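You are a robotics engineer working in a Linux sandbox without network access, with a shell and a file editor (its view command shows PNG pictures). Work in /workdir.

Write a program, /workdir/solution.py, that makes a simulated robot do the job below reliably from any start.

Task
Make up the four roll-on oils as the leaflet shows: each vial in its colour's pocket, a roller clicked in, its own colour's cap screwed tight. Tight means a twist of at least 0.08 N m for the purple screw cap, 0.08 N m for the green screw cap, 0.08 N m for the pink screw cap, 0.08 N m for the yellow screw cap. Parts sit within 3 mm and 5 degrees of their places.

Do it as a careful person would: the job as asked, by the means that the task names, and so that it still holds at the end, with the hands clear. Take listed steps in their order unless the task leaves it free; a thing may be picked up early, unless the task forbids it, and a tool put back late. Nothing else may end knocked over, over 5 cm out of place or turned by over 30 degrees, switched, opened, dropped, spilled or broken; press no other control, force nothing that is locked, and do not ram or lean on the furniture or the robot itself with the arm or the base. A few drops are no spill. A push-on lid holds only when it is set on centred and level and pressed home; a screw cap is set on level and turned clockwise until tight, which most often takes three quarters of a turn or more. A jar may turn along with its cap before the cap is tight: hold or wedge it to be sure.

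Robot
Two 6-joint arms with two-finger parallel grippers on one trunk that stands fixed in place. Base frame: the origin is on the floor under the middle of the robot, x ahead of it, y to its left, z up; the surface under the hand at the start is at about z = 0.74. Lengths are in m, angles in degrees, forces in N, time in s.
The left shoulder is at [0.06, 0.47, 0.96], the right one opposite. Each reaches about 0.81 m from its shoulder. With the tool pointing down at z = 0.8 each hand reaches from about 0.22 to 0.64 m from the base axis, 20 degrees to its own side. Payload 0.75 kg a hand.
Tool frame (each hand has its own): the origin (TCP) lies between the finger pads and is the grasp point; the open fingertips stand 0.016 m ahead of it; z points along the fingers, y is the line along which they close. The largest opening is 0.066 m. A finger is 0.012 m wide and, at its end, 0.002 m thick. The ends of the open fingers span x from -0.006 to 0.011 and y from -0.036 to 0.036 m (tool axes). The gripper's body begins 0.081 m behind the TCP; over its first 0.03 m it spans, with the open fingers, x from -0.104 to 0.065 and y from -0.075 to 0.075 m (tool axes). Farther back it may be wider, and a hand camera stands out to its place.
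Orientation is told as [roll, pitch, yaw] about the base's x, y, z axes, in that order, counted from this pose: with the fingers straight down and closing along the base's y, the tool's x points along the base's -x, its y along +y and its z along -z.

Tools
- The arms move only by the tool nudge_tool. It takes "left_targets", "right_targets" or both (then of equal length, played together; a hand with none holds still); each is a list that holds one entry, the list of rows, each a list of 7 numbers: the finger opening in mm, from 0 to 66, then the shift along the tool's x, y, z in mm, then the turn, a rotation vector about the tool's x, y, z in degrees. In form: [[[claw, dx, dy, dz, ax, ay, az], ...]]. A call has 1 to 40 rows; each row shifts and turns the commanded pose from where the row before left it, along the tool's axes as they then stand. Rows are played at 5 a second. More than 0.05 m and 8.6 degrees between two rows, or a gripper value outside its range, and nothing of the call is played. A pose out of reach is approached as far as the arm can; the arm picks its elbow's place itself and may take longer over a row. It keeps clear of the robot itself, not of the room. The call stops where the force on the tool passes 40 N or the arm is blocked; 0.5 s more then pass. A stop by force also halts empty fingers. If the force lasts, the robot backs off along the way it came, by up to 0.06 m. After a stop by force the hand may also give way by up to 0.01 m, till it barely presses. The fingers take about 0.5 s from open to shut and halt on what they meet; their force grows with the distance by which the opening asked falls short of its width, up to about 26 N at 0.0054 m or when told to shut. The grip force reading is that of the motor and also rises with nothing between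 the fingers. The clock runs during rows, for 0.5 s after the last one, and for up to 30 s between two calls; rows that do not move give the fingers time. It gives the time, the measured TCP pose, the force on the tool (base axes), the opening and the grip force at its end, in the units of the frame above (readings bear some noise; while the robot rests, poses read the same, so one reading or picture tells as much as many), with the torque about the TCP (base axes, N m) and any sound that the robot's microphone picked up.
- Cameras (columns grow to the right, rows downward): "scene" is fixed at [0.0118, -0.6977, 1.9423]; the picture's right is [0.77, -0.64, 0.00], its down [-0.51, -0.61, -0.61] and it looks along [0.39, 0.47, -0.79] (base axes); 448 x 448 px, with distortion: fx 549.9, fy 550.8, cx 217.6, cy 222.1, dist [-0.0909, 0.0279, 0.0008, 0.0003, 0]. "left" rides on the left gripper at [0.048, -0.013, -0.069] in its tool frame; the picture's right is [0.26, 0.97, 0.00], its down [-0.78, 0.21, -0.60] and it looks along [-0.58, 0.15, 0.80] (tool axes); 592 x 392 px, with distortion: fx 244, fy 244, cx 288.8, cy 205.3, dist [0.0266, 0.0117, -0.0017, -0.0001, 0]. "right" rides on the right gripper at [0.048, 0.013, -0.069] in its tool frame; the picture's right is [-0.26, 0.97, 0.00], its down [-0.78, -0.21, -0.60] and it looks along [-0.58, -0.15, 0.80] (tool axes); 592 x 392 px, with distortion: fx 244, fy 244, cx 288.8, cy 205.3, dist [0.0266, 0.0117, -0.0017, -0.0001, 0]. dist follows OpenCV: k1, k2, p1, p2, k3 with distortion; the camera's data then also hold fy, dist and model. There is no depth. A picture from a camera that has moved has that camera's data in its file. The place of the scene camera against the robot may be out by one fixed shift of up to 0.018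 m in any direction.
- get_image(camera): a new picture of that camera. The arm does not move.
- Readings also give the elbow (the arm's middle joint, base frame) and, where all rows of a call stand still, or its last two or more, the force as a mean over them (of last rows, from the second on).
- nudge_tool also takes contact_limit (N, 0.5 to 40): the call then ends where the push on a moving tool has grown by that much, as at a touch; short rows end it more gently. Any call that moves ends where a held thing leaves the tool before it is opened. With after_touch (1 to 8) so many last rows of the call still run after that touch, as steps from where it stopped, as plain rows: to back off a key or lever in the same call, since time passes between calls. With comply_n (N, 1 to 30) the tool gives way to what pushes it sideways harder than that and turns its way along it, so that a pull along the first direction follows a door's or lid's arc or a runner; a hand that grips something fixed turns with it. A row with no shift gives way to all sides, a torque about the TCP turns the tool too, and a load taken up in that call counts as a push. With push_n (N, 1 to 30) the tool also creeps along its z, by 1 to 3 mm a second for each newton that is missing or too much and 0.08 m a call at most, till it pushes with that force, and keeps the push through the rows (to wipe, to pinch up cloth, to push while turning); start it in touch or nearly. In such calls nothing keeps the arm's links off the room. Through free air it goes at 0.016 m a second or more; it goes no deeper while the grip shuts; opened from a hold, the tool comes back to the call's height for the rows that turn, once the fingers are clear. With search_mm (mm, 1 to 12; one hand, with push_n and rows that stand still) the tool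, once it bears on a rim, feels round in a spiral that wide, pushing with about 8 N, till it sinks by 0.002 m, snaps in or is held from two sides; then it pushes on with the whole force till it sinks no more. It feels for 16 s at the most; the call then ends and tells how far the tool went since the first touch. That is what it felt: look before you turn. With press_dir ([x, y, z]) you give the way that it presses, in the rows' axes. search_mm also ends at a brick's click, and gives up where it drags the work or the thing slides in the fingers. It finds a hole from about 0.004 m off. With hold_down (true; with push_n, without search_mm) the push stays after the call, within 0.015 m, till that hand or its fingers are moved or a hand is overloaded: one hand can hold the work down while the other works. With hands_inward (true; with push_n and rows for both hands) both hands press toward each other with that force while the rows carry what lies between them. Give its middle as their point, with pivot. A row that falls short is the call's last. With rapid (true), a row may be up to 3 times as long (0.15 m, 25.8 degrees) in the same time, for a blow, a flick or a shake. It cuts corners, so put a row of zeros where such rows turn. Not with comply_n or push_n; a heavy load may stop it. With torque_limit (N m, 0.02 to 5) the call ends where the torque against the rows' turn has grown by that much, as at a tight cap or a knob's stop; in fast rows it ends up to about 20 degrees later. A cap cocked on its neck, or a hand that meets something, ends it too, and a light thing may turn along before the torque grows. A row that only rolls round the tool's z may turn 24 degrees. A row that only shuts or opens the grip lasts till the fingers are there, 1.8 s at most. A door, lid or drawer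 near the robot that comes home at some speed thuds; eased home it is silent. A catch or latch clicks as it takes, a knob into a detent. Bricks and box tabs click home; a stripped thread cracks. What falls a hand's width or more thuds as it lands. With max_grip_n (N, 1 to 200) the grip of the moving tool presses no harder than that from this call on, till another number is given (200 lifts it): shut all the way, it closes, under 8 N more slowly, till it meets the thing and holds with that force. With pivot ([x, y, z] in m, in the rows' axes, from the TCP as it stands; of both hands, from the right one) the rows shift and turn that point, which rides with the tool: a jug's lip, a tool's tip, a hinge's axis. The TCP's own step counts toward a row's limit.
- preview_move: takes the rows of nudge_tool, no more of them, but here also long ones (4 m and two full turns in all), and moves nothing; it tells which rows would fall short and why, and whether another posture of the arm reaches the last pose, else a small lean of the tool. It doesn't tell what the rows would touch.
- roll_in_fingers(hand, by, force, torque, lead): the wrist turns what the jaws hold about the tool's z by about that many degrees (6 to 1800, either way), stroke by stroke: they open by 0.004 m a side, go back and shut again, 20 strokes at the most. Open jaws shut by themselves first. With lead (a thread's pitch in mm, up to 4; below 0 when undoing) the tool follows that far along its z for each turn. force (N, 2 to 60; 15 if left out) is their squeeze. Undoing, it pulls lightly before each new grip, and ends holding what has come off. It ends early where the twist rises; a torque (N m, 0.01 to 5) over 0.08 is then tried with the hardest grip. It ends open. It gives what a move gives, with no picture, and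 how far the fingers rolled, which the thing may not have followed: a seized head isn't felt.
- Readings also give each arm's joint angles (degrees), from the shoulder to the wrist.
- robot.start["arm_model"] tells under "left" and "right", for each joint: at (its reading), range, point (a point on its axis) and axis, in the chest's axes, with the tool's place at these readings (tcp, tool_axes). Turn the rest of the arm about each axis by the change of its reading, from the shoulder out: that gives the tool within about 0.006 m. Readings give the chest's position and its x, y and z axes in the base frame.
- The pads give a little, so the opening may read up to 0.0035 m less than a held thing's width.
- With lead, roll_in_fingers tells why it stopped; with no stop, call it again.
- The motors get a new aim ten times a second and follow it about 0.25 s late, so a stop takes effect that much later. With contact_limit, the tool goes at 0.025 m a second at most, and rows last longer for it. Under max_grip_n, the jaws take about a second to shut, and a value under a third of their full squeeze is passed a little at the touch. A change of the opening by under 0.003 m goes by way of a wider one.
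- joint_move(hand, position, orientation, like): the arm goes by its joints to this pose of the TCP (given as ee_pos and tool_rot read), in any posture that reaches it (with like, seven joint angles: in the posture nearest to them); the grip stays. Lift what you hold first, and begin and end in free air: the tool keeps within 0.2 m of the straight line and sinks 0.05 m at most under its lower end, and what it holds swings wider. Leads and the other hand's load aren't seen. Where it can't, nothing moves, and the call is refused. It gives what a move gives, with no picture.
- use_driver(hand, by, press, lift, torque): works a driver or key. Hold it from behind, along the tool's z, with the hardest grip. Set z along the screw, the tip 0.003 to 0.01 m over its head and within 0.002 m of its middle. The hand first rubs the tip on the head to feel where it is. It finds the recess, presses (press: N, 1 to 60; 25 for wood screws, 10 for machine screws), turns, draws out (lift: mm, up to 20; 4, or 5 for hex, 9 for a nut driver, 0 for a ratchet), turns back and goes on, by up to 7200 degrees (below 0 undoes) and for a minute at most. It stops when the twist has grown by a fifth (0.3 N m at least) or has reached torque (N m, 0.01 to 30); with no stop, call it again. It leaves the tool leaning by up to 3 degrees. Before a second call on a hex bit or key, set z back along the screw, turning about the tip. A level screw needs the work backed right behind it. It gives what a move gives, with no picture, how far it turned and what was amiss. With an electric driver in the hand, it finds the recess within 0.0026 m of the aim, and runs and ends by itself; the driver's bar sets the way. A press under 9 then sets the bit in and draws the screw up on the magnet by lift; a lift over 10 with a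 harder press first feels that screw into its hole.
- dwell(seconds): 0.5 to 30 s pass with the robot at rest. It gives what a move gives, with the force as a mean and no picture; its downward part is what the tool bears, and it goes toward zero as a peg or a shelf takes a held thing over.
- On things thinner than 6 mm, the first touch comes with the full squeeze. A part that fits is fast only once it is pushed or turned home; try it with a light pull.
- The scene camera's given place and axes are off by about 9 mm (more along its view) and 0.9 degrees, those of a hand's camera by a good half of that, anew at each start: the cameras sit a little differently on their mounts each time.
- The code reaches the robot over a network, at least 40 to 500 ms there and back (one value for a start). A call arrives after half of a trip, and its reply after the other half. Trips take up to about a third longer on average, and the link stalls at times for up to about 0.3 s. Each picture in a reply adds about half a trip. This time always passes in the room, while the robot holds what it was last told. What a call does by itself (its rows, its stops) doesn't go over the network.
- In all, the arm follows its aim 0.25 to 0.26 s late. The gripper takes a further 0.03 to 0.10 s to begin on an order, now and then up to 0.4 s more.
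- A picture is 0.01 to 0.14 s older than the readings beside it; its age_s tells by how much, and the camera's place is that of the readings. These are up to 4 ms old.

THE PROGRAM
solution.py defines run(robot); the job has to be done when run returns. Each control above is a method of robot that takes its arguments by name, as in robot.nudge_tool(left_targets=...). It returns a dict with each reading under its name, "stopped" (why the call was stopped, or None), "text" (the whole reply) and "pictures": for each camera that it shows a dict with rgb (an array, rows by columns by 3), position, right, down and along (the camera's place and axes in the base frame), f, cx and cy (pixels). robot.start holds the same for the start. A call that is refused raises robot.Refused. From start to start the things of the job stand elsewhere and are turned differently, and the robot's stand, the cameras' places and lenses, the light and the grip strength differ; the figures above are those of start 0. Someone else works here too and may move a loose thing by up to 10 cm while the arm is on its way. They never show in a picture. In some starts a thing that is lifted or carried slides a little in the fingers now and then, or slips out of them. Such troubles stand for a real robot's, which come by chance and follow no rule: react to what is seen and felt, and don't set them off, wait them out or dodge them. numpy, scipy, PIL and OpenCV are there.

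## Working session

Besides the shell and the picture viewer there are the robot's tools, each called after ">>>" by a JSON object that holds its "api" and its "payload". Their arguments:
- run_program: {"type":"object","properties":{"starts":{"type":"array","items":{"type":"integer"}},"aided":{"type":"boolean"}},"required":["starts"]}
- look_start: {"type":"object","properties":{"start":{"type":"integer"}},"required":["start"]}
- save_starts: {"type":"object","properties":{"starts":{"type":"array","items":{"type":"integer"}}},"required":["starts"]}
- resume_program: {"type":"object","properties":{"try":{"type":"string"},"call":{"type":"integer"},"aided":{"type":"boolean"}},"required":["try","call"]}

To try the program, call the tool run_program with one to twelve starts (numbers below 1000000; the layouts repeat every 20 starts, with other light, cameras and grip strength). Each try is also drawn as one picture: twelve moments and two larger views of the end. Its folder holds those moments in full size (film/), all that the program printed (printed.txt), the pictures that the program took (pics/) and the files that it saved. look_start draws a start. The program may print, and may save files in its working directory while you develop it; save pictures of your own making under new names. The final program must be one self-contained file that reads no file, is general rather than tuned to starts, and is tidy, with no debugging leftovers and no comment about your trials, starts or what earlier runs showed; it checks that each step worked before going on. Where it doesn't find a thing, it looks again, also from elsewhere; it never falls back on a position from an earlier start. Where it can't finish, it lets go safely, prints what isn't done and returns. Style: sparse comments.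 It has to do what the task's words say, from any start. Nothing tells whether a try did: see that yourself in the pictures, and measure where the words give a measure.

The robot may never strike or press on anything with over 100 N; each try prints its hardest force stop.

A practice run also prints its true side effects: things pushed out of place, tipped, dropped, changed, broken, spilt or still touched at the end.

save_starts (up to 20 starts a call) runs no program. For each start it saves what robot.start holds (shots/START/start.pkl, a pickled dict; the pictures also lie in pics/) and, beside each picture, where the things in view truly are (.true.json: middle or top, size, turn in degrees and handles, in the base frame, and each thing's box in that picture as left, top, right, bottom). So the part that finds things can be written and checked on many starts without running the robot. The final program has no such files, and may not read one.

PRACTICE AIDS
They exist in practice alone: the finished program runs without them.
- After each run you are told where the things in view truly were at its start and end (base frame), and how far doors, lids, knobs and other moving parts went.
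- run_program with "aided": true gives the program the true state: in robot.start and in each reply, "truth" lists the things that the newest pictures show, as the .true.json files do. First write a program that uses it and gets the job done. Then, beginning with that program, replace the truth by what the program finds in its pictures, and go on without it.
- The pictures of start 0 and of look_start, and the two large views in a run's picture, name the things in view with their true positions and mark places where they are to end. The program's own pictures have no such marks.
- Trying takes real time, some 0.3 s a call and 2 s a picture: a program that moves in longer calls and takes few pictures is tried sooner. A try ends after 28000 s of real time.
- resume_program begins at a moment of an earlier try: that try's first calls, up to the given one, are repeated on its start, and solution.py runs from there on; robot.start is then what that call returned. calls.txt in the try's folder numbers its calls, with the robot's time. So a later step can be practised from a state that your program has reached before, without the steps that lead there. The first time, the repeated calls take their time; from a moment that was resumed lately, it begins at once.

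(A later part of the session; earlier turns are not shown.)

```bash
cd /workdir && cat dev/p5_job.py
```

```text
# ---------------------------------------------------------------- the job

FINGERTIP = np.array([3.7, 0, 15]) * MM
VIAL_TILT = 25 * DEG
RESTS = {"left": hand_pose([0.38, 0.33, 0.95], -20 * DEG), "right": hand_pose([0.38, -0.36, 0.95], 15 * DEG)}


def aimed(p, yaw, tilt, point=np.zeros(3)):
    """The hand's pose that has this point of the tool frame at p."""
    return hand_pose(p, yaw, tilt) @ pose(-point)


def backed(T, distance):
    return T @ pose(-Z * distance)


def raised(T, z):
    return shifted(T, Z * (z - T[2, 3]))


def levelled(T, z):
    return upright([T[0, 3], T[1, 3], z], heading(T[:3, 0]))


def turned_near(T, yaw):
    """The same square thing, with its x on the face nearest to that heading."""
    return upright(T[:3, 3], yaw + wrap(heading(T[:3, 0]) - yaw, np.pi / 2))


def dragged(block, point, goal):
    """Where the block ends when this point of it is pulled straight to the goal."""
    centre, yaw = block[:3, 3], heading(block[:3, 0])
    for left in range(20, 0, -1):
        lever = rot(Z * yaw) @ point
        pull = (goal - centre - lever) * [1, 1, 0] / left
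        slide = (0.1 ** 2 * pull + lever * (lever @ pull)) / (0.1 ** 2 + lever @ lever)
        centre, yaw = centre + slide, yaw + (lever[0] * slide[1] - lever[1] * slide[0]) / 0.1 ** 2
    return upright(centre, yaw)


class Job:
    def __init__(self, robot):
        self.robot = robot
        self.left, self.right = Arm(robot, "left"), Arm(robot, "right")
        self.block = None
        self.vials, self.rollers, self.caps = set(), set(), set()

    # ------------------------------------------------------------ seeing

    def wake(self, arm):
        arm.resync()
        self.rest(arm)
        best = (0, arm.mount)
        for shift in (0, 0.05, -0.05):
            arm.move(shifted(RESTS[arm.side], X * shift))
            views = []
            for opening in (42 * MM, OPEN):
                arm.set_grip(opening)
                views.append(arm.look())
            best = max(best, calibrate_mount(views, arm.given_mount), key=lambda found: found[0])
            if best[0] > 0.8:
                break
        note("mount", arm.side, best[0], show(gap(arm.given_mount, best[1])))
        arm.mount = best[1]

    def rest(self, arm):
        arm.move(raised(arm.pose, max(arm.pose[2, 3], 0.9)), RESTS[arm.side])

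    def seat(self, colour):
        return self.block @ pose(POCKETS[colour] - Z * POCKET_DEPTH)

    def fitted_parts(self):
        if self.block is None:
            return []
        return ([(VIAL, self.seat(c)) for c in self.vials]
                + [(ROLLER, shifted(self.seat(c), Z * VIAL_HEIGHT)) for c in self.rollers]
                + [(CAP, shifted(self.seat(c), Z * CAP_SEAT)) for c in self.caps])

    def stand(self, view, shape, fit, height, noise, mask, above=-1.0):
        """Calibrates the arm on an upright thing and gives that thing's pose."""
        free = view.fit(shape, fit.pose, LOOSE, mask, (2, 2), above=above)
        T = view.arm.calibrate(view, free, height, noise)
        return view.fit(shape, levelled(T, height), noise, mask, (2, 2), T, above).pose

    def block_guesses(self, view, mask):
        guesses = []
        for height, offset in ((BLOCK_TOP, LABEL), (BLOCK_TOP + 18 * MM, np.zeros(3))):
            spots = {c: view.spots(c, height, 12 * MM, mask) for c in COLOURS}
            for first, second in itertools.combinations(COLOURS, 2):
                span = np.linalg.norm(POCKETS[second] - POCKETS[first])
                for a, b in itertools.product(spots[first], spots[second]):
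                    if abs(np.linalg.norm(b - a) - span) < 0.012 + 0.1 * span:
                        T = upright((a + b) / 2, heading(b - a)) @ pose(-(POCKETS[first] + POCKETS[second]) / 2 - offset)
                        misses = [min([np.linalg.norm(p - apply(T, POCKETS[c] + offset)) for p in spots[c]] + [0.02])
                                  for c in COLOURS]
                        guesses.append((sum(misses), levelled(T, BLOCK_TOP)))
            if not self.vials:
                break
        return [T for _, T in sorted(guesses, key=lambda guess: guess[0])[:5]]

    def see_block(self, view, held=()):
        """Finds the block in a picture, where it was or anywhere else."""
        arm, clear = view.arm, view.mask(held)
        for attempt in range(2):
            guesses = self.block_guesses(view, clear) if attempt else [self.block] * (self.block is not None)
            for guess in guesses:
                known, self.block = self.block, guess
                mask = view.mask([*held, *self.fitted_parts()])
                self.block = known
                prior = arm.prior(view, guess[:3, 3], 15, 1, 0.5, 8)
                fit = view.search(BLOCK, guess, arm.prior(view, guess[:3, 3], 4, 1, 0.5, 2), prior, mask, 4)
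                note("  block", attempt, fit.hits, fit.seen, show(gap(guess, fit.pose)))
                if fit.good(50, 0.75):
                    self.block = levelled(self.stand(view, BLOCK, fit, BLOCK_TOP, spread(20, 0.3, 0.1, 20), mask), BLOCK_TOP)
                    mark(view, "block", [(BLOCK, self.block)], mask)
                    grey = view.median(apply(self.block, np.linspace([-0.1, 0.028, 0], [0.1, 0.028, 0], 40)), mask)
                    if grey is not None and not held and 30 < grey.min() and grey.max() < 235:
                        arm.white = (arm.white * grey.mean() / grey).astype(np.float32)
                    return True
        mark(view, "no block", [], clear)
        return False

    def overview(self, arm, p, distance=0.17):
        """Takes a picture of this place on the table from a pose that the arm reaches."""
        for tilt in np.radians([12, 18, 24, 30, 36, 42, 48]):
            T = backed(hand_pose(p, arm.facing(p), tilt), distance)
            T = shifted(T, T[:3, 0] * 0.015)
            if arm.spare_reach(T) > 0.01:
                break
        arm.move(raised(arm.pose, max(arm.pose[2, 3], 0.89)), raised(T, max(T[2, 3], 0.89)))
        return arm.look()

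    def find_block(self, arm):
        places = [[0.57, -0.07], [0.4, -0.07], [0.55, -0.18], [0.55, 0.04], [0.33, -0.17], [0.33, 0.04]]
        for place in [self.block[:2, 3]] * 1 + places if self.block is not None else places:
            if self.see_block(self.overview(arm, np.r_[place, BLOCK_TOP])):
                return
        raise Trouble("the block is not to be seen")

    # ------------------------------------------------------------ the block

    def spare_room(self, block):
        """By how much a block that stands there is within reach for what is left to do, and on the table."""
        spare = [apply(block, BLOCK.solids[0])[:, 0].min() - 0.215]
        for colour, pocket in POCKETS.items():
            p = apply(block, pocket)
            if colour not in self.vials:
                spare.append(self.left.spare_reach(hand_pose(p + Z * 0.11, heading(block[:3, 1]), VIAL_TILT)))
            spare.append(self.right.spare_reach(hand_pose(p + Z * 0.11, 0)))
        return min(spare)

    def poking(self, p):
        arm = self.right
        poses = (aimed(p, arm.facing(p), tilt, FINGERTIP) for tilt in np.radians(np.arange(4, 41, 4)))
        return next((T for T in poses if arm.spare_reach(backed(T, 0.05)) > 0.004 and arm.spare_reach(T) > 0.004), None)

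    def plan_drag(self):
        options = []
        for colour in set(COLOURS) - self.vials:
            start = apply(self.block, POCKETS[colour])
            if self.poking(start) is not None:
                for x, y in itertools.product(np.arange(0.24, 0.5, 0.015), np.arange(-0.2, 0.05, 0.015)):
                    goal = np.array([x, y, BLOCK_TOP])
                    if colour in ("yellow", "purple") and self.poking(goal) is not None:
                        end = dragged(self.block, POCKETS[colour], goal)
                        options.append((self.spare_room(end) - 0.01 * np.linalg.norm(goal - start), colour, goal))
        if not options:
            raise Trouble("the block is out of reach")
        return max(options, key=lambda option: option[0])

    def bring_block(self):
        """Slides the block by one of its pockets to where both arms can work on it."""
        arm = self.right
        self.find_block(arm)
        for _ in range(5):
            note("block at", self.block[:2, 3], heading(self.block[:3, 0]) / DEG, "spare", self.spare_room(self.block))
            if self.spare_room(self.block) > 0:
                return
            _, colour, goal = self.plan_drag()
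            note("drag", _, colour, goal)
            start = apply(self.block, POCKETS[colour])
            arm.move(backed(self.poking(start), 0.05))
            if not self.see_block(arm.look()):
                self.find_block(arm)
                continue
            if np.linalg.norm(apply(self.block, POCKETS[colour]) - start) > 0.02:
                continue
            start = apply(self.block, POCKETS[colour])
            arm.set_grip(0)
            arm.settle(backed(self.poking(start), 0.008), pace=10 * MM, within=1 * MM)
            start, goal = start - Z * 12 * MM, goal - Z * 12 * MM
            arm.move(self.poking(start), pace=5 * MM, learn=False)
            stops = np.linspace(start, goal, int(np.linalg.norm(goal - start) / 0.04) + 2)[1:]
            arm.haul([self.poking(p) for p in [*stops, goal]])
            self.block = dragged(self.block, POCKETS[colour], apply(arm.pose, FINGERTIP))
            arm.move(backed(arm.pose, 0.05), pace=10 * MM, learn=False)
            arm.set_grip(OPEN)
            self.find_block(arm)
        raise Trouble("the block could not be brought within reach")

    # ------------------------------------------------------------ the vials

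    def see_vial(self, view, colour, known=None):
        arm, mask = view.arm, view.mask(self.fitted_parts())
        guesses = [] if known is None else [known]
        for p in view.spots(colour, BOARD + 38 * MM, 13 * MM, mask, 3):
            away = unit((p - view.camera[:3, 3]) * [1, 1, 0])
            guesses += [upright(np.r_[(p + away * 10 * MM)[:2], BOARD], yaw * DEG) for yaw in (0, 30, 60)]
        best = None
        for guess in guesses:
            p = guess[:3, 3]
            fit = view.search(VIAL, guess, arm.prior(view, p, 3, 1, 0.5, 5), arm.prior(view, p, 15, 3, 0.5, 20), mask, 4)
            if fit.good(45, 0.6) and view.colour_of(VIAL, fit.pose, mask) == colour:
                if best is None or fit.hits * fit.share > best.hits * best.share:
                    best = fit
                if best.good(60, 0.75):
                    break
        if best is None:
            mark(view, "no vial " + colour, [], mask)
            return None
        T = self.stand(view, VIAL, best, BOARD, spread(20, 1.5, 0.5, 20), mask)
        note("  vial", colour, best.hits, best.seen, T[:3, 3] * 1000, heading(T[:3, 0]) / DEG)
        mark(view, "vial " + colour, [(VIAL, T)], mask)
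        return levelled(T, T[2, 3])

    def see_held(self, view, shape, held, above=-1.0):
        mask = view.mask()
        fit = view.search(shape, view.tool @ held, spread(2, 2, 3, 1), spread(4, 4, 8, 4), mask, 8, above)
        note("  held", fit.hits, fit.seen, show(gap(held, inv(view.tool) @ fit.pose)), view.opening)
        mark(view, "held", [(shape, fit.pose)], mask)
        return inv(view.tool) @ fit.pose

    def put_vial(self, colour, vial):
        arm = self.left
        grasp = None
        for back in (0.07, 0.035):
            vial = turned_near(vial, arm.facing(vial[:3, 3]))
            grasp = aimed(apply(vial, Z * 41 * MM), heading(vial[:3, 0]), VIAL_TILT, np.array([3, 0, 8]) * MM)
            arm.grip = 46 * MM
            arm.move(backed(grasp, back))
            vial = self.see_vial(arm.look(), colour, vial)
        vial = turned_near(vial, arm.facing(vial[:3, 3]))
        grasp = aimed(apply(vial, Z * 41 * MM), heading(vial[:3, 0]), VIAL_TILT, np.array([3, 0, 8]) * MM)
        arm.settle(backed(grasp, 0.02), grasp, pace=8 * MM, within=0.6 * MM)
        held = inv(arm.pose) @ vial
        arm.set_grip(0, 6)
        note("grip", arm.opening, arm.reading("gripper_force"))
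        arm.move(shifted(arm.pose, Z * 0.088), pace=15 * MM)
        held = self.see_held(arm.look(), VIAL, held)

        def over(height):
            return self.block @ pose(POCKETS[colour] + Z * height, rot(Z * np.pi / 2)) @ inv(held)

        for height in (0.06, 0.02, 0.005):
            arm.move(over(height), pace=25 * MM if height > 0.05 else 8 * MM)
            view = arm.look()
            held = self.see_held(view, VIAL, held)
            self.see_block(view, [(VIAL, view.tool @ held)])
            note("over", height, show(gap(over(height), arm.pose)))
        arm.move(over(-POCKET_DEPTH), pace=3 * MM, learn=False)
        note("in", show(gap(over(-POCKET_DEPTH), arm.pose)), arm.reading("contact_force"))
        view = arm.look()
        held = self.see_held(view, VIAL, held, BLOCK_TOP + 1 * MM)
        arm.set_grip(34 * MM)
        self.vials.add(colour)
        arm.move(backed(arm.pose, 0.06), pace=10 * MM)
        view = arm.look()
        self.see_block(view)
        fit = view.fit(VIAL, self.seat(colour), spread(3, 5, 2, 3), view.mask(), above=BLOCK_TOP + 1 * MM)
        note("seated", colour, fit.hits, fit.seen, show(gap(self.seat(colour), fit.pose)))
        mark(view, "seated", [(VIAL, fit.pose)], None)
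        arm.move(raised(arm.pose, 0.9))

    # ------------------------------------------------------------ rollers and caps

    def see_round(self, view, shape, colour, height, known=None):
        arm, mask = view.arm, view.mask(self.fitted_parts())
        middle = shape.solids[-1][:, 2].max() * 0.6
        spots = view.spots(colour, height + middle, shape.solids[0][:, 0].max(), mask, 8)
        found = []
        for p in ([] if known is None else [known[:3, 3]]) + spots:
            guess = upright(np.r_[p[:2], height])
            fit = view.search(shape, guess, arm.prior(view, p, 2, 1, 0.5, 1), arm.prior(view, p, 10, 2, 0.5, 1), mask, 3)
            note("   round", colour, p * 1000, fit.hits, fit.seen, show(gap(guess, fit.pose)))
            if fit.good(25, 0.75) and (colour == "white" or view.colour_of(shape, fit.pose, mask) == colour):
                found.append(fit)
                if known is not None:
                    break
        mark(view, colour, [(shape, f.pose) for f in found], mask)
        if not found:
            return None
        fit = max(found, key=lambda f: f.pose[1, 3]) if colour == "white" else found[0]
        if shape is CAP:
            return levelled(self.stand(view, CAP, fit, height, spread(20, 1.5, 1, 1), mask), height)
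        return levelled(view.fit(shape, levelled(fit.pose, height), spread(10, 0.7, 0.3, 1), mask, (2, 2), fit.pose).pose, height)

    def see_neck(self, view, colour, held):
        self.see_block(view, held)
        seat = self.seat(colour)
        mask = view.mask(held)
        fit = view.fit(VIAL, seat, spread(0.5, 0.3, 0.3, 1), mask, (3, 2, 2), above=BLOCK_TOP + 1 * MM)
        note("  neck", fit.hits, fit.seen, show(gap(seat, fit.pose)))
        mark(view, "neck", [(VIAL, fit.pose)], mask)
        return apply(fit.pose, Z * VIAL_HEIGHT)

    def put_roller(self, colour):
        arm = self.right
        view = self.overview(arm, np.array([0.58, -0.39, BAR]), 0.14)
        roller = self.see_round(view, ROLLER, "white", BAR)

        def grasp():
            return aimed(apply(roller, Z * 3.5 * MM), arm.facing(roller[:3, 3]), 10 * DEG, FINGERTIP)

        arm.grip = 36 * MM
        for back in (0.05, 0.02):
            arm.move(backed(grasp(), back))
            roller = self.see_round(arm.look(), ROLLER, "white", BAR, roller)
        arm.settle(grasp(), pace=5 * MM)
        roller = self.see_round(arm.look(), ROLLER, "white", BAR, roller)
        held = inv(arm.pose) @ upright(roller[:3, 3], arm.facing(roller[:3, 3]))
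        held[1, 3] = 0
        arm.set_grip(0, 6)
        note("grip", arm.opening, arm.reading("gripper_force"), held[:3, 3] / MM)
        arm.look()
        arm.move(shifted(arm.pose, Z * 0.02), pace=5 * MM)
        arm.look()
        arm.move(raised(arm.pose, 0.885))
        neck = apply(self.seat(colour), Z * VIAL_HEIGHT)

        def over(height):
            return upright(neck + Z * height, arm.facing(neck)) @ inv(held)

        for height in (0.045, 0.02, 0.013):
            arm.move(over(height), pace=25 * MM if height > 0.04 else 6 * MM)
            view = arm.look()
            neck = self.see_neck(view, colour, [(ROLLER, view.tool @ held)])
            note("over", height, show(gap(over(height), arm.pose)), truths(arm))
        arm.move(over(0.002), pace=2 * MM, learn=False)
        note("in", show(gap(over(0), arm.pose)), arm.reading("contact_force"), arm.reply.get("heard"), truths(arm))
        for force in (8, 14):
            arm.press(force)
            note("press", force, show(gap(over(0), arm.pose)), arm.reading("mean force"), arm.reply.get("heard"), truths(arm))
        arm.relax()
        arm.set_grip(30 * MM)
        self.rollers.add(colour)
        arm.move(shifted(arm.pose, Z * 0.025), pace=8 * MM, learn=False)
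        view = arm.look()
        neck = self.see_neck(view, colour, [])
        fit = view.search(ROLLER, upright(neck), spread(1, 2, 1, 1), spread(0.5, 5, 2, 1), view.mask())
        note("roller", fit.hits, fit.seen, show(gap(upright(neck), fit.pose)))
        mark(view, "roller in", [(ROLLER, fit.pose)], None)
        arm.move(raised(arm.pose, 0.89))

    def do(self):
        self.wake(self.left)
        self.wake(self.right)
        self.bring_block()
        self.rest(self.right)
        self.find_block(self.left)
        for colour in ("yellow", "green", "purple", "pink"):
            vial = self.see_vial(self.overview(self.left, np.array([0.575, 0.25, 0.785])), colour)
            self.put_vial(colour, vial)
        self.rest(self.left)
        self.find_block(self.right)
        note("checkpoint", checkpoint(self, "vials"))
        for colour in COLOURS:
            self.put_roller(colour)
        note("checkpoint", checkpoint(self, "rollers"))


def run(robot):
    Job(robot).do()
```

```bash
cd /workdir && cat dev/tail.py dev/x6.py
```

```text
# ---- debugging tail
import pickle, traceback, os, time as _time
np.set_printoptions(precision=2, suppress=True, linewidth=200)
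REC, NOTES, MARKS = [], [], []
def show(g): return np.r_[g[:3] / MM, g[3:] / DEG].round(2)
def show3(g): return np.r_[g[:1] / MM, g[1:] / DEG].round(2)
def note(*a, level=1):
    NOTES.append('%s%4d %s' % ('.' if level > 1 else ' ', len(REC), ' '.join(('%.4g' % x) if isinstance(x, float) else str(x) for x in a)))
def mark(view, title, items, mask):
    o = np.clip(view.image[:, :, ::-1], 0, 255).astype(np.uint8).copy()
    if mask is not None: o[(mask > 0) & (cv2.erode(mask, np.ones((3, 3))) == 0)] = (255, 255, 0)
    o = cv2.resize(o, None, fx=2, fy=2, interpolation=cv2.INTER_CUBIC)
    for sh, T in items:
        for q in view.project(apply(T, sh.edges(apply(inv(T), view.camera[:3, 3]))[:, :3])):
            if abs(q).max() < 2000: cv2.circle(o, tuple(((q + .5) * 2 - .5).round().astype(int).tolist()), 1, (255, 0, 0), -1)
    MARKS.append(('m%04d_%d_%s.jpg' % (len(REC), len(MARKS), title.replace(' ', '_')), cv2.imencode('.jpg', o)[1].tobytes()))
def truths(arm, near=0.045):
    p = apply(arm.pose, Z * 0.02)
    return ' '.join('%s%s/%d/%d' % (t['name'][:8], [int(round(c * 1000)) for c in t['centre']], t['yaw'], t['tilt']) for t in arm.reply.get('truth', []) if np.linalg.norm((t['centre'] - p)[:2]) < near * 0.5 and 'board' not in t['name'] and 'block' not in t['name'])
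STATES = {}
BASE = 0
def checkpoint(job, name):
    import copy
    arm = lambda a: {k: (dict(v.__dict__) if k == 'chain' else {x: y for x, y in v.items() if x != 'pictures'} if k == 'reply' else v) for k, v in a.__dict__.items() if k != 'robot'}
    STATES[name] = copy.deepcopy((BASE + len(REC), {k: v for k, v in job.__dict__.items() if k not in ('robot', 'left', 'right')}, arm(job.left), arm(job.right)))
    return name, BASE + len(REC)
def restore(robot):
    global BASE
    import base64
    BASE, j, l, r = pickle.loads(base64.b64decode(STATE))
    job = Job.__new__(Job); job.__dict__.update(j); job.robot = robot
    for side, d in (('left', l), ('right', r)):
        a = Arm.__new__(Arm); a.__dict__.update(d); a.robot = robot
        a.chain = Chain.__new__(Chain); a.chain.__dict__.update(d['chain']); setattr(job, side, a)
    return job
class Recorder:
    def __init__(s, robot): s._r = robot; s.start = robot.start; s.Refused = robot.Refused
    def __getattr__(s, name):
        f = getattr(s._r, name)
        def call(**kw):
            r = f(**kw); REC.append((name, kw, r)); return r
        return call
_run = run
def run(robot):
    try:
        (globals().get('experiment') or _run)(Recorder(robot))
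    except Exception:
        note(traceback.format_exc()); print(traceback.format_exc()[-700:])
    finally:
        open('notes.txt', 'w').write('\n'.join(NOTES) + '\n')
        pickle.dump((robot.start, REC), open('rec.pkl', 'wb'))
        pickle.dump(STATES, open('states.pkl', 'wb'))
        pickle.dump(MARKS, open('marks.pkl', 'wb'))

def extra(arm):
    return [l for l in arm.reply['text'].split('\n') if not l.startswith(('left', 'right_', 'chest', 'time'))]
def fetch_cap(self, colour):
    arm = self.right
    view = self.overview(arm, np.array([0.54, -0.39, BAR]), 0.14)
    cap = self.see_round(view, CAP, colour, BOARD)
    def grasp():
        return hand_pose(apply(cap, Z * 25 * MM), arm.facing(cap[:3, 3]))
    arm.grip = 46 * MM
    for back in (0.06, 0.03):
        arm.move(backed(grasp(), back))
        cap = self.see_round(arm.look(), CAP, colour, BOARD, cap)
    arm.settle(grasp(), pace=5 * MM, within=0.6 * MM)
    cap = self.see_round(arm.look(), CAP, colour, BOARD, cap)
    held = inv(arm.pose) @ upright(cap[:3, 3], arm.facing(cap[:3, 3]))
    note(held[:3, 3] / MM)
    held[1, 3] = 0
    arm.set_grip(0, 6)
    note("grip", arm.opening, arm.reading("gripper_force"), held[:3, 3] / MM, truths(arm))
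    arm.look()
    arm.move(shifted(arm.pose, Z * 0.02), pace=5 * MM)
    self.see_held(arm.look(), CAP, held)
    arm.move(raised(arm.pose, 0.895))
    neck = apply(self.seat(colour), Z * VIAL_HEIGHT)
    def over(height):
        return upright(neck + Z * height, arm.facing(neck)) @ inv(held)
    for height in (0.05, 0.03, 0.017):
        arm.move(over(height), pace=25 * MM if height > 0.04 else 6 * MM)
        view = arm.look()
        self.see_held(view, CAP, held)
        neck = self.see_neck(view, colour, [(CAP, view.tool @ held)])
        note("over", height, show(gap(over(height), arm.pose)), truths(arm))
    for h in (0.005, -0.002, -0.006):
        arm.move(over(h), pace=3 * MM, learn=False)
        note("in", h, show(gap(over(0), arm.pose)), arm.reading("contact_force"), arm.reply.get("heard"), truths(arm))
    arm.look()
    return over
def experiment(robot):
    self = restore(robot)
    arm = self.right
    for colour in ('purple', 'green'):
        over = fetch_cap(self, colour)
        cap = levelled(shifted(self.seat(colour), Z * 67 * MM), 0.819)
        self.caps.add(colour)
        for stroke in range(6):
            arm.relax(); arm.set_grip(40 * MM)
            def grasp(): return hand_pose(apply(cap, Z * 25 * MM), arm.facing(cap[:3, 3]) + 90 * DEG)
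            arm.move(grasp(), pace=40 * MM, learn=False)
            view = arm.look()
            self.see_block(view)
            fit = view.fit(CAP, cap, spread(2, 3, 1, 1), view.mask())
            note('cap', fit.hits, fit.seen, show(gap(self.seat(colour), fit.pose))[:5], truths(arm))
            cap = levelled(fit.pose, fit.pose[2, 3])
            arm.settle(grasp(), pace=5 * MM, within=0.5 * MM)
            arm.set_grip(0, 5)
            note('closed', arm.opening, truths(arm))
            step = 20 if stroke < 3 else 6
            ts = []
            for k in range(180 // step):
                t = arm.twist(step * DEG); ts.append(t)
                if stroke >= 3: note('tw', stroke, k, t, arm.opening, arm.reading('contact_force'), truths(arm), arm.reply.get('heard'), arm.reply['stopped'])
                if np.sum(np.array(ts) > 0.16) > 9: break
            note('stroke', stroke, np.array(ts), truths(arm))
            if np.sum(np.array(ts) > 0.16) > 5: break
        arm.relax(); arm.set_grip(40 * MM)
        arm.move(raised(arm.pose, 0.9))
        arm.move(hand_pose(arm.pose[:3, 3], 45 * DEG))
```

```bash
cd /workdir && cat runs/025_start13/notes.txt | cut -c1-220 | grep -v "^ *[0-9]* tw" | head -150; cat runs/025_start13/printed.txt | head
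```

```text
.   1 move right miss [ 3.27 -1.09 -1.2   0.1   0.01 -0.03] [ 0.28 -0.61  0.67 -0.2  -0.06  0.35] [-1.  1. -1. -1.  1.  1.] [-0.01  0.44 -0.53  0.03  0.28  0.15]
    2    round purple [ 518.   -418.    765.88] 85 86 [-1.17 -0.04  0.4   0.75 -0.44 -0.02]
    2    calibrate right miss [-0.96 -0.88  0.94] sd [1.15 0.61 0.47] [1.91 1.1  1.32] offsets [ 0.    0.22 -0.01 -1.95 -0.36 -1.19]
.   3 move right miss [ 0.28  0.67  0.18 -0.09  0.29 -0.06] [-0.11 -0.21  0.42  0.07 -0.51 -0.2 ] [-1.  1. -1. -1.  1.  1.] [ 0.06  0.3  -0.38 -0.02  0.27  0.23]
    4    round purple [ 515.75 -419.21  748.  ] 85 86 [ 1.83 -0.1  -0.53  0.36 -0.15  0.01]
    4    calibrate right miss [ 0.5  -0.41  0.27] sd [1.28 0.75 0.56] [1.64 1.05 1.22] offsets [ 0.    0.18  0.01 -2.12 -0.27 -0.89]
.   5 move right miss [ 1.94  0.11 -0.82  0.08 -0.11  0.01] [ 0.04 -0.33  0.42 -0.08  0.02  0.1 ] [-1.  1.  1.  1. -1. -1.] [ 0.02  0.24 -0.26  0.    0.12  0.17]
    6    round purple [ 517.19 -420.1   748.  ] 82 86 [-0.98  0.05 -0.14 -0.09 -0.18  0.06]
    6    calibrate right miss [0.13 0.21 0.3 ] sd [1.11 0.59 0.54] [1.55 1.04 1.16] offsets [ 0.    0.17  0.03 -2.06 -0.23 -1.05]
.   7 move right miss [ 0.76 -0.38 -1.54 -0.09  0.02  0.32] [ 0.02 -0.31  0.23  0.11  0.05  0.27] [ 1.  1.  1. -1. -1.  1.] [ 0.04  0.14 -0.13 -0.02  0.13  0.2 ]
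.   8 move right miss [ 0.55  0.01 -1.26  0.1   0.13  0.01] [ 0.06 -0.29  0.27 -0.15 -0.1   0.16] [ 1. -1.  1.  1.  1.  1.] [ 0.04  0.05 -0.06  0.01  0.14  0.28]
.   9 move right miss [ 0.34  0.03 -1.56  0.12 -0.06  0.12] [ 0.05 -0.2   0.01 -0.15  0.26  0.27] [ 1. -1.  1. -1. -1.  1.] [ 0.06 -0.04  0.02 -0.03  0.11  0.33]
.  10 move right miss [-0.65  0.01 -0.46  0.1   0.13 -0.19] [ 0.04 -0.02 -0.07 -0.15 -0.02 -0.05] [ 1. -1.  1. -1.  1.  1.] [ 0.07 -0.1   0.02 -0.08  0.19  0.41]
.  11 move right miss [ 1.39  0.32  1.07 -0.18 -0.2   0.01] [-0.11  0.01  0.24  0.25 -0.08 -0.25] [ 1. -1. -1. -1. -1. -1.] [ 0.09 -0.1  -0.   -0.12  0.18  0.39]
   12    round purple [ 515.94 -419.93  748.  ] 84 86 [ 0.03  0.1  -0.07 -0.16  0.01  0.06]
   12    calibrate right miss [ 0.06  0.18 -0.13] sd [1.01 0.5  0.52] [1.51 1.03 1.15] offsets [ 0.    0.17  0.03 -2.01 -0.25 -1.12]
   12 [ 1.4 -0.3 25.9]
   13 grip 0.0215 24.8 [ 1.4  0.  25.9] purple s[516, -413, 763]/-97/0
.  15 move right miss [ 0.51  0.01  0.38 -0.03 -0.05  0.11] [-0.01 -0.01  0.11  0.05 -0.05  0.07] [ 0. -1. -1.  0.  1.  0.] [ 0.05 -0.1   0.07 -0.04  0.16  0.32]
   16   held 44 48 [-0.49 -0.08  2.1  -1.74  5.96  1.11] 0.0215
.  17 move right miss [-1.01 -0.68  0.63  0.    0.08 -0.07] [ 0.08  0.19 -0.18 -0.01 -0.09  0.01] [ 0. -1. -1.  0.  1. -1.] [ 0.05 -0.1   0.1  -0.03  0.15  0.34]
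.  18 move right miss [-0.98 -0.58  2.68  0.08 -0.1  -0.03] [-0.04  0.62 -0.66  0.03  0.17 -0.08] [ 1.  1. -1.  0.  1. -1.] [ 0.07 -0.05  0.05 -0.03  0.12  0.34]
   19   held 44 44 [-0.19  0.01 -0.02 -0.09  0.12  1.74] 0.0215
   19   block 0 70 77 [-1.67  1.31 -0.78 -0.04  0.13  0.3 ]
   19    calibrate right miss [ 0.71  0.04 -0.23] sd [2.14 0.85 0.85] [1.13 1.   0.84] offsets [ 0.    0.08  0.02 -2.04 -0.31 -1.1 ]
   19   neck 63 87 [ 0.42  0.8  -0.02 -0.08  0.32  0.52]
   19 over 0.05 [-0.25 -2.85  2.04  0.18 -0.31 -0.35] lavender[436, -38, 788]/-155/0 roller b[436, -38, 827]/-63/0 purple s[436, -40, 891]/-55/0
.  20 move right miss [-0.79  0.19  4.63  0.1  -0.16 -0.1 ] [-0.09  0.47 -0.03  0.05 -0.27 -0.19] [ 1.  1.  1.  1. -1. -1.] [ 0.06  0.09 -0.1  -0.03  0.16  0.32]
   21   held 42 44 [-0.26 -0.02  0.18 -0.08  0.5   1.34] 0.0215
   21   block 0 74 74 [ 0.03 -0.07  0.52 -0.04  0.07  0.03]
   21    calibrate right miss [-0.73  0.23 -0.12] sd [0.93 0.64 0.6 ] [1.09 0.88 0.74] offsets [ 0.    0.11  0.01 -2.01 -0.41 -1.11]
   21   neck 63 81 [ 0.44  0.63  0.04 -0.02  0.3  -0.  ]
   21 over 0.03 [-0.93  0.59  3.7   0.11 -0.16 -0.11] lavender[436, -38, 788]/-155/0 roller b[436, -38, 827]/-63/0 purple s[436, -36, 872]/-55/0
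.  22 move right miss [-1.94 -1.74 -2.13 -0.04  0.17  0.02] [ 0.01  0.67 -1.69 -0.1   0.88  0.03] [-1.  1.  1.  1. -1. -1.] [ 0.04  0.23 -0.11 -0.01  0.08  0.26]
   23   held 40 46 [-0.19 -0.02  0.37 -0.36  1.15 -0.03] 0.0215
   23   block 0 61 65 [-0.02  0.25  0.48  0.16  0.06 -0.03]
   23    calibrate right miss [-0.57 -0.26 -0.19] sd [0.79 0.54 0.49] [1.09 1.05 0.73] offsets [ 0.    0.14  0.   -2.13 -0.44 -1.  ]
   23   neck 63 83 [ 0.41  0.67  0.12 -0.11  0.32  0.23]
   23 over 0.017 [-2.04 -1.44 -2.69 -0.12  0.07 -0.1 ] lavender[436, -38, 788]/-155/0 roller b[436, -38, 827]/-63/0 purple s[435, -38, 852]/-55/0
.  24 move right miss [ 0.05 -1.15  0.19  0.03  0.08 -0.11] [ 0.11  0.25 -0.44 -0.08  0.16  0.01] [-1.  1. -1.  1. -1. -1.] [ 0.04  0.29 -0.26 -0.02  0.16  0.27]
   24 in 0.005 [ 0.05 -1.15  5.19  0.03  0.08 -0.11] [0.  0.6 0. ] None lavender[436, -38, 788]/-155/0 roller b[436, -38, 827]/-63/0 purple s[437, -38, 843]/-55/0
.  25 move right miss [-0.87 -1.14 -1.98 -0.25  0.08  0.04] [-0.03  0.11 -0.59  0.11  0.24 -0.01] [ 1.  1.  1. -1. -1.  0.] [ 0.04  0.29 -0.26 -0.02  0.16  0.27]
   25 in -0.002 [-0.87 -1.14 -3.98 -0.25  0.08  0.04] [2.6 2.5 4.1] None lavender[436, -38, 788]/-155/1 roller b[436, -38, 827]/-63/1 purple s[436, -38, 834]/-55/1
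.  26 move right miss [-0.08 -0.24  2.1   0.18 -0.05 -0.05] [ 0.04  0.38 -0.33 -0.08  0.11  0.  ] [-1.  1. -1.  1. -1.  0.] [ 0.04  0.29 -0.26 -0.02  0.16  0.27]
   26 in -0.006 [-0.08 -0.24 -3.9   0.18 -0.05 -0.05] [3.2 4.  7.3] None lavender[436, -37, 788]/-155/1 roller b[437, -37, 827]/-63/1 purple s[437, -37, 834]/-55/1
.  30 move right miss [-1.12  0.09 -0.28 -0.04  0.04 -0.1 ] [-0.09  0.14 -0.33 -0.    0.13 -0.19] [ 1. -1.  1. -1. -1. -1.] [ 0.04  0.29 -0.26 -0.02  0.16  0.27]
   31   block 0 55 55 [-1.01  0.75  0.78 -0.19  0.07 -0.  ]
   31    calibrate right miss [-1.66  0.93 -0.09] sd [1.56 0.71 0.66] [1.21 1.03 0.74] offsets [ 0.    0.2   0.01 -2.07 -0.73 -1.03]
   31 cap 79 86 [ 0.37 -0.08 67.32  0.53 -0.3 ] lavender[436, -38, 788]/-155/0 roller b[436, -38, 827]/-63/0 purple s[436, -38, 834]/-55/0
.  32 move right miss [-0.7  -1.34 -0.68 -0.26  0.06 -0.21] [-0.01  0.18 -0.49  0.13  0.07 -0.24] [-1.  1. -1. -1.  1. -1.] [ 0.04  0.29 -0.26 -0.02  0.16  0.27]
.  33 move right miss [-0.19 -0.55  0.4  -0.19  0.13 -0.23] [ 0.01 -0.07  0.21  0.03 -0.37 -0.22] [-1.  1. -1.  1.  1. -1.] [ 0.04  0.35 -0.41  0.02  0.18  0.2 ]
.  34 move right miss [-1.31  0.16 -2.3   0.02  0.07  0.1 ] [-0.09  0.09 -0.62 -0.07  0.49  0.02] [ 1. -1.  1.  1. -1. -1.] [ 0.04  0.33 -0.34  0.03  0.07  0.13]
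.  35 move right miss [-0.1  -0.55 -0.79 -0.13  0.07 -0.02] [ 0.02 -0.04 -0.07  0.03 -0.02 -0.01] [-1.  1. -1. -1.  1.  1.] [ 0.02  0.35 -0.49  0.01  0.18  0.13]
.  36 move right miss [-0.21  0.66 -1.7   0.16 -0.06  0.19] [-0.04 -0.02 -0.29 -0.06  0.47  0.16] [ 1. -1. -1.  1. -1. -1.] [ 0.02  0.34 -0.51  0.02  0.18  0.13]
   37 closed 0.0215 lavender[436, -38, 788]/-155/1 roller b[436, -38, 827]/-63/1 purple s[437, -37, 834]/-55/1
   46 stroke 0 [0.05 0.   0.02 0.02 0.02 0.03 0.04 0.04 0.04] lavender[436, -37, 793]/-155/0 roller b[435, -37, 831]/-63/0 purple s[435, -37, 837]/125/0
.  49 move right miss [ 0.01  0.35 -0.1  -0.2   0.13  0.06] [-0.03 -0.38  0.72  0.04 -0.58  0.03] [ 1.  1. -1.  1.  1. -1.] [ 0.01  0.33 -0.6   0.    0.32  0.18]
   50   block 0 54 54 [ 0.03 -0.06  0.03 -0.05 -0.08 -0.01]
   50    calibrate right miss [-0.31  0.46  0.35] sd [0.84 0.56 0.5 ] [1.3  1.18 0.79] offsets [ 0.    0.21  0.01 -1.97 -0.73 -1.08]
   50 cap 80 86 [ 0.41 -0.17 65.54  0.39 -0.21] lavender[436, -38, 788]/-155/0 roller b[436, -38, 827]/-63/0 purple s[436, -38, 832]/125/0
.  51 move right miss [-0.01 -2.09 -5.11 -0.35  0.28  0.01] [ 0.13 -0.27 -0.46  0.03  0.28  0.13] [-1. -1.  1. -1. -1. -1.] [ 0.01  0.33 -0.6   0.    0.32  0.18]
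.  52 move right miss [ 0.12  0.44 -0.29  0.01 -0.06  0.18] [-0.03 -0.09  0.12  0.04  0.02  0.14] [ 1. -1. -1.  1.  1.  1.] [ 0.05  0.25 -0.74  0.01  0.4   0.22]
   53 closed 0.0216 lavender[436, -38, 789]/-155/1 roller b[436, -38, 827]/-63/1 purple s[436, -38, 833]/125/1
   62 stroke 1 [0.   0.03 0.01 0.02 0.03 0.03 0.02 0.02 0.05] lavender[436, -38, 791]/-155/1 roller b[435, -37, 830]/-64/1 purple s[435, -37, 834]/-55/1
.  65 move right miss [ 0.73  0.63  1.99  0.01  0.07 -0.14] [ 0.03 -0.27  0.9  -0.06 -0.67 -0.1 ] [ 1.  1. -1.  1.  1. -1.] [ 0.04  0.22 -0.7   0.02  0.41  0.26]
   66   block 0 53 53 [-0.2  -0.34  0.07 -0.18 -0.03  0.02]
   66    calibrate right miss [-0.86  1.    0.28] sd [0.68 0.5  0.42] [1.28 1.1  0.78] offsets [ 0.    0.22  0.01 -1.82 -0.85 -1.13]
   66 cap 82 86 [ 0.54 -0.59 63.85  0.57 -0.16] lavender[436, -38, 788]/-155/0 roller b[436, -38, 827]/-64/0 purple s[436, -38, 831]/-55/0
.  67 move right miss [-0.08 -0.26 -2.81 -0.03  0.18 -0.09] [ 0.05 -0.23 -0.1  -0.12  0.19 -0.02] [-1. -1.  1. -1. -1. -1.] [ 0.04  0.22 -0.7   0.02  0.41  0.26]
.  68 move right miss [ 1.34  0.85  2.91  0.11 -0.1   0.17] [ 0.04 -0.19  0.92 -0.   -0.58  0.22] [ 1. -1. -1. -1.  1. -1.] [ 0.06  0.15 -0.73 -0.01  0.47  0.26]
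.  69 move right miss [-0.28 -0.75 -0.79 -0.09 -0.04  0.01] [-0.    0.15 -0.45  0.09  0.25 -0.01] [ 1. -1.  1.  0. -1.  1.] [ 0.06  0.12 -0.58 -0.01  0.37  0.29]
.  70 move right miss [ 0.14  0.45  2.59  0.12  0.04 -0.02] [ 0.02  0.06  0.38 -0.11 -0.38  0.02] [ 0.  1. -1.  1.  1. -1.] [ 0.06  0.17 -0.72  0.01  0.45  0.29]
.  71 move right miss [-1.38 -1.75 -2.09 -0.45  0.16  0.11] [-0.05  0.1  -0.61  0.18  0.06  0.03] [ 1.  1.  1. -1. -1.  1.] [ 0.07  0.19 -0.6  -0.02  0.33  0.29]
   72 closed 0.0217 lavender[435, -39, 788]/-155/1 roller b[435, -39, 827]/-64/1 purple s[435, -39, 831]/-55/1
   81 stroke 2 [0.03 0.04 0.02 0.01 0.01 0.03 0.02 0.03 0.03] lavender[436, -38, 794]/-157/1 roller b[436, -37, 832]/-65/1 purple s[436, -37, 835]/126/1
.  84 move right miss [ 0.33  0.36  0.21  0.12 -0.1   0.1 ] [ 0.    0.03 -0.02 -0.01  0.15  0.1 ] [ 1. -1.  1. -1. -1. -1.] [ 0.06  0.21 -0.75  0.03  0.35  0.3 ]
   85   block 0 54 55 [-0.18  0.14  0.21 -0.09  0.06 -0.02]
   85    calibrate right miss [-0.9   0.63 -0.11] sd [0.62 0.46 0.37] [1.18 1.04 0.76] offsets [ 0.    0.23  0.01 -1.78 -0.96 -1.16]
   85 cap 77 86 [ 0.38 -0.56 62.42  0.7  -0.12] lavender[436, -38, 788]/-155/0 roller b[436, -38, 827]/-64/0 purple s[436, -38, 830]/127/0
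.  86 move right miss [ 1.02 -1.23  0.54 -0.13  0.06 -0.14] [ 0.14 -0.05  0.21  0.04 -0.29 -0.  ] [-1.  1.  1. -1. -1.  1.] [ 0.06  0.21 -0.75  0.03  0.35  0.3 ]
.  87 move right miss [-0.49  0.39  0.04  0.22  0.    0.07] [-0.01  0.2  -0.38 -0.15  0.35  0.09] [ 1. -1.  1.  1. -1.  0.] [ 0.1   0.2  -0.69  0.04  0.26  0.3 ]
.  88 move right miss [ 1.93  0.38  2.76  0.16 -0.21 -0.05] [ 0.1  -0.08  0.68  0.05 -0.35  0.04] [-1.  1. -1. -1.  1.  1.] [ 0.1   0.26 -0.81 -0.01  0.36  0.33]
.  89 move right miss [ 0.42  0.09  0.34  0.15 -0.07  0.07] [ 0.04  0.09 -0.11 -0.05  0.18  0.12] [ 1. -1.  1.  1. -1.  1.] [ 0.12  0.24 -0.66  0.    0.29  0.34]
   90 closed 0.0214 lavender[436, -38, 788]/-155/1 roller b[436, -37, 827]/-64/1 purple s[436, -37, 830]/127/1
  120 stroke 3 [ 0.01  0.04  0.04  0.05  0.03  0.02  0.04  0.02  0.05  0.09  0.04  0.03  0.03  0.03  0.03 -0.01  0.02  0.    0.03  0.08  0.01  0.05  0.06  0.04  0.06  0.    0.07  0.11  0.14  0.17] lavender[435, -38, 791]
. 123 move right miss [-1.   -1.24 -5.5  -0.29  0.48  0.09] [ 0.07 -0.4  -0.29 -0.17  0.15  0.18] [ 1.  1.  1.  1. -1. -1.] [ 0.13  0.27 -0.69 -0.01  0.34  0.37]
  124   block 0 54 55 [ 0.21 -0.01  0.11 -0.06 -0.05  0.  ]
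  124    calibrate right miss [-0.43  0.38  0.14] sd [0.56 0.42 0.34] [1.13 0.98 0.63] offsets [ 0.    0.24  0.01 -1.72 -0.99 -1.18]
  124 cap 79 88 [ 0.3  -0.65 61.32  1.02 -0.02] lavender[436, -38, 788]/-155/0 roller b[436, -38, 827]/-64/0 purple s[436, -38, 828]/-50/0
. 125 move right miss [ 1.4  -0.51 -2.14  0.07 -0.04  0.18] [ 0.14 -0.21 -0.   -0.01  0.29  0.32] [-1. -1. -1. -1. -1.  1.] [ 0.13  0.27 -0.69 -0.01  0.34  0.37]
. 126 move right miss [ 1.92  0.2   0.18  0.15 -0.26  0.17] [ 0.1  -0.14  0.31  0.09  0.11  0.25] [ 1. -1. -1. -1.  1.  1.] [ 0.17  0.2  -0.69 -0.01  0.43  0.47]
. 127 move right miss [-0.98 -0.8  -0.96 -0.15  0.3  -0.12] [ 0.02  0.01 -0.2  -0.13 -0.11 -0.08] [ 1. -1.  1.  1.  1.  1.] [ 0.2   0.16 -0.6   0.01  0.46  0.54]
. 128 move right miss [ 0.82  0.51  0.67  0.15 -0.12 -0.03] [ 0.03 -0.05  0.23 -0.01  0.01  0.  ] [ 1.  1. -1. -1. -1. -1.] [ 0.21  0.16 -0.66 -0.02  0.43  0.52]
. 129 move right miss [-0.49 -1.1  -0.55 -0.14  0.16 -0.02] [ 0.04  0.1  -0.31 -0.02 -0.01  0.03] [ 1. -1.  1. -1.  1.  0.] [ 0.22  0.15 -0.59 -0.03  0.43  0.52]
  130 closed 0.0214 lavender[436, -38, 788]/-155/0 roller b[436, -38, 827]/-64/0 purple s[436, -38, 828]/-50/0
  140 stroke 4 [0.17 0.32 0.28 0.21 0.17 0.33 0.3  0.29 0.22 0.18] lavender[436, -44, 789]/-159/1 roller b[436, -44, 827]/-68/1 purple s[436, -44, 829]/-60/1
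. 143 move right miss [ 0.92  0.47  1.79  0.14 -0.25 -0.1 ] [ 0.   -0.03  0.39  0.09 -0.09 -0.09] [ 0. -1. -1.  0.  1.  0.] [ 0.23  0.18 -0.68 -0.03  0.43  0.53]
. 144 move right miss [-0.51 -0.72 -3.65 -0.13  0.33  0.1 ] [ 0.07 -0.07 -0.57 -0.16  0.32  0.17] [-1.  1. -1.  1.  1.  1.] [ 0.23  0.17 -0.56 -0.01  0.4   0.5 ]
. 145 move right miss [ 5.55 -0.66  1.11  0.11 -0.08 -0.02] [ 0.27 -0.74  1.36 -0.19 -0.52  0.34] [-1. -1.  1.  1. -1. -1.] [ 0.25  0.15 -0.71 -0.05  0.48  0.55]
  146    round green [ 538.   -312.    765.88] 85 86 [-2.26 -2.93 -0.14 -0.03 -0.21 -0.05]
  146    calibrate right miss [ 0.06 -0.1   0.41] sd [3.   0.98 0.95] [2.   1.48 1.56] offsets [ 0.    0.24 -0.02 -1.67 -0.91 -1.07]
. 147 move right miss [ 2.07  1.25  2.51  0.03 -0.13 -0.  ] [-0.07 -0.13  0.78  0.01 -0.51 -0.07] [ 1.  1. -1.  1.  1. -1.] [ 0.28  0.07 -0.56 -0.07  0.43  0.59]
  148    round green [ 535.58 -314.76  748.  ] 77 86 [-2.98  0.45 -1.14  0.82 -0.08  0.03]
  148    calibrate right miss [ 1.4  -1.03 -0.01] sd [1.92 0.82 0.84] [1.7  1.06 1.24] offsets [ 0.    0.16 -0.05 -2.1  -0.64 -0.9 ]
. 149 move right miss [ 2.98  0.84  0.83  0.   -0.08  0.12] [ 0.01 -0.41  0.97  0.02 -0.48  0.12] [-1.  1.  1.  1. -1. -1.] [ 0.27  0.05 -0.41 -0.07  0.33  0.57]
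  150    round green [ 532.47 -316.38  748.  ] 78 86 [-0.13 -0.26 -0.6   0.34  0.13 -0.01]
  150    calibrate right miss [ 0.52 -0.38 -0.06] sd [1.33 0.64 0.71] [1.56 1.04 1.17] offsets [ 0.    0.13 -0.05 -2.22 -0.6  -0.84]
. 151 move right miss [ 3.15  0.6  -0.28  0.13  0.07 -0.17] [ 0.11 -0.58  1.09 -0.18 -0.54  0.03] [-1.  1.  1.  1. -1.  0.] [ 0.27 -0.02 -0.26 -0.06  0.25  0.59]
. 152 move right miss [ 2.87  1.02 -0.16 -0.05  0.01 -0.17] [-0.03 -0.54  1.05  0.06 -0.53 -0.23] [ 1. -1.  1. -1. -1.  1.] [ 0.28 -0.1  -0.11 -0.09  0.18  0.59]
. 153 move right miss [ 3.36  0.93 -0.16  0.1  -0.14 -0.06] [ 0.04 -0.5   0.96 -0.06 -0.29  0.  ] [-1. -1.  1.  1. -1. -1.] [ 0.28 -0.18  0.04 -0.08  0.1   0.56]
. 154 move right miss [ 1.25 -0.46 -1.46 -0.08  0.12  0.04] [ 0.08 -0.42  0.5   0.05 -0.22  0.09] [ 1. -1.  1. -1. -1.  0.] [ 0.28 -0.25  0.19 -0.09  0.06  0.56]
. 155 move right miss [ 1.35  0.04 -0.97  0.04  0.05  0.04] [ 0.07 -0.34  0.46 -0.07 -0.16  0.14] [ 1. -1.  1.  1. -1.  1.] [ 0.31 -0.38  0.34 -0.08 -0.01  0.59]
  156    round green [ 532.36 -317.13  748.  ] 83 86 [-0.35  0.17  0.44 -0.02 -0.19  0.01]
  156    calibrate right miss [-0.47  0.02  0.3 ] sd [1.09 0.54 0.63] [1.51 1.03 1.14] offsets [ 0.    0.16 -0.07 -2.19 -0.54 -0.85]
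  156 [ 1.81  0.39 23.4 ]
  157 grip 0.0218 24.6 [ 1.81  0.   23.4 ] green sc[528, -310, 763]/-97/0
. 159 move right miss [ 0.62  0.27 -1.15 -0.09  0.08  0.02] [-0.03 -0.3   0.32  0.08 -0.12 -0.05] [ 0. -1. -1.  0.  1.  0.] [ 0.33 -0.48  0.48 -0.1  -0.06  0.63]
  160   held 40 40 [ 0.27 -0.03 -1.02 -0.09 -1.26  0.48] 0.0218
. 161 move right miss [ 1.01 -0.09 -0.44 -0.01  0.02 -0.16] [ 0.04 -0.23  0.32  0.   -0.11 -0.12] [ 0. -1. -1. -1.  1.  1.] [ 0.32 -0.57  0.57 -0.07 -0.09  0.62]
. 162 move right miss [-1.11 -2.93  1.22  0.01 -0.17  0.05] [ 0.06  0.84 -1.27  0.13  0.55  0.09] [ 1.  1. -1. -1.  1. -1.] [ 0.33 -0.64  0.67 -0.07 -0.12  0.58]
  163   held 35 37 [ 0.24 -0.01 -0.91  0.02 -0.9   0.27] 0.0213
  163   block 0 77 95 [ 2.79 -7.12  0.58  0.13 -0.08 -2.06]
  163    calibrate right miss [-0.53 -0.33  0.08] sd [1.51 0.73 0.73] [0.73 1.8  0.9 ] offsets [ 0.    0.2  -0.01 -2.2  -0.5  -0.81]
  163   neck 32 48 [-0.05 -0.07 -0.05  0.11  0.06  0.21]
  163 over 0.05 [-3.99  6.02  0.29 -0.04 -0.07  0.84] mint oil[388, -65, 788]/-156/0 roller b[388, -65, 827]/-58/0 green sc[384, -60, 889]/-53/0
. 164 move right miss [-2.28 -1.59  0.98  0.07 -0.06  0.  ] [-0.08  0.71 -1.09  0.    0.47 -0.08] [-1.  1.  1.  1. -1.  1.] [ 0.34 -0.54  0.52 -0.06 -0.06  0.59]
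  165   held 37 37 [ 0.22 -0.05 -0.95  0.15 -1.13  0.29] 0.0213
  165   block 0 63 81 [-4.71 -1.7  -0.36 -0.01  0.13 -0.01]
  165    calibrate right miss [ 0.46 -0.27 -0.37] sd [0.65 0.66 0.54] [0.78 1.48 0.81] offsets [ 0.    0.17 -0.02 -2.25 -0.57 -0.8 ]
  165   neck 29 51 [-0.64 -0.57 -0.19  0.16 -0.19  0.88]
  165 over 0.03 [ 3.29  1.16  0.97  0.12 -0.17 -0.28] mint oil[388, -65, 788]/-156/0 roller b[388, -65, 827]/-58/0 green sc[386, -67, 870]/-54/0
. 166 move right miss [-2.13 -1.35  0.8  -0.01 -0.01  0.11] [-0.09  0.55 -0.84  0.01  0.28  0.01] [ 1.  1.  1.  1. -1. -1.] [ 0.33 -0.44  0.37 -0.06  0.    0.58]
  167   held 36 38 [ 0.22 -0.09 -0.66  0.06 -0.03  2.04] 0.0213
  167   block 0 57 64 [-0.17 -0.16 -0.28  0.07 -0.13 -0.04]
  167    calibrate right miss [ 0.43 -0.38  0.19] sd [0.53 0.59 0.45] [0.71 1.54 0.76] offsets [ 0.    0.15 -0.02 -2.2  -0.46 -0.81]
  167   neck 32 73 [ 0.17  0.33 -0.01 -0.05  0.02  0.3 ]
  167 over 0.017 [-2.81 -1.89 -0.   -0.02  0.06  0.01] mint oil[388, -65, 788]/-156/0 roller b[388, -65, 827]/-58/0 green sc[381, -69, 856]/-53/0
. 168 move right miss [ 1.15 -1.08  5.77  0.48 -0.36  0.04] [ 0.19  0.87 -0.42 -0.03  0.15  0.24] [-1.  1. -1. -1. -1. -1.] [ 0.31 -0.35  0.22 -0.06  0.06  0.58]
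  168 in 0.005 [ 1.15 -1.08 10.77  0.48 -0.36  0.04] [-0.2 -1.4  3.4] None mint oil[388, -66, 788]/-156/1 roller b[387, -66, 827]/-58/1 green sc[385, -67, 849]/-53/1
. 169 move right miss [-0.1  -1.64  4.48  0.35 -0.36  0.19] [ 0.09  0.96 -0.85  0.05  0.39  0.26] [ 1.  1.  1. -1. -1.  1.] [ 0.31 -0.35  0.22 -0.06  0.06  0.58]
  169 in -0.002 [-0.1  -1.64  2.48  0.35 -0.36  0.19] [-0.7 -1.9 -0.8] None mint oil[386, -66, 788]/-156/3 roller b[384, -67, 827]/-58/3 green sc[383, -68, 841]/-53/1
. 170 move right miss [ 1.48  0.59  7.61  0.75 -0.83 -0.19] [ 0.02  1.09 -0.46  0.17  0.48 -0.23] [ 1.  1. -1.  1. -1.  1.] [ 0.31 -0.35  0.22 -0.06  0.06  0.58]
  170 in -0.006 [ 1.48  0.59  1.61  0.75 -0.83 -0.19] [1.5 1.7 1.7] None mint oil[387, -65, 788]/-156/1 roller b[387, -65, 827]/-58/1 green sc[385, -66, 840]/-54/1
. 174 move right miss [-2.23 -3.45 -1.61 -0.49  0.24 -0.03] [ 0.    0.31 -0.91  0.14  0.07 -0.08] [ 1.  1.  1. -1.  1. -1.] [ 0.31 -0.35  0.22 -0.06  0.06  0.58]
  175   block 0 80 90 [ 3.52  2.92  0.24 -0.01  0.37  0.09]
  175    calibrate right miss [-0.26 -0.   -0.41] sd [1.35 0.75 0.63] [0.37 0.28 0.22] offsets [ 0.    0.17 -0.03 -2.5  -0.71 -0.72]
  175 cap 26 87 [-4.36 -3.74 69.57 -0.06 -0.11] mint oil[387, -65, 788]/-156/0 roller b[387, -65, 827]/-58/0 green sc[387, -65, 834]/-53/0
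. 176 move right miss [-1.06 -1.75 -2.05 -0.09  0.18 -0.  ] [ 0.06  0.11 -0.63 -0.09  0.33  0.1 ] [-1.  1. -1.  1.  1. -1.] [ 0.31 -0.35  0.22 -0.06  0.06  0.58]
. 177 move right miss [-0.94 -1.54 -0.33 -0.16  0.1  -0.01] [ 0.02  0.2  -0.44  0.03  0.05 -0.  ] [ 1.  1. -1. -1.  1.  1.] [ 0.33 -0.32  0.07 -0.08  0.13  0.61]
. 178 move right miss [-0.65 -0.84 -0.34  0.06  0.05 -0.01] [ 0.03  0.2  -0.43 -0.08  0.25  0.05] [ 1.  1. -1.  1.  1.  0.] [ 0.33 -0.26 -0.07 -0.07  0.15  0.61]
```

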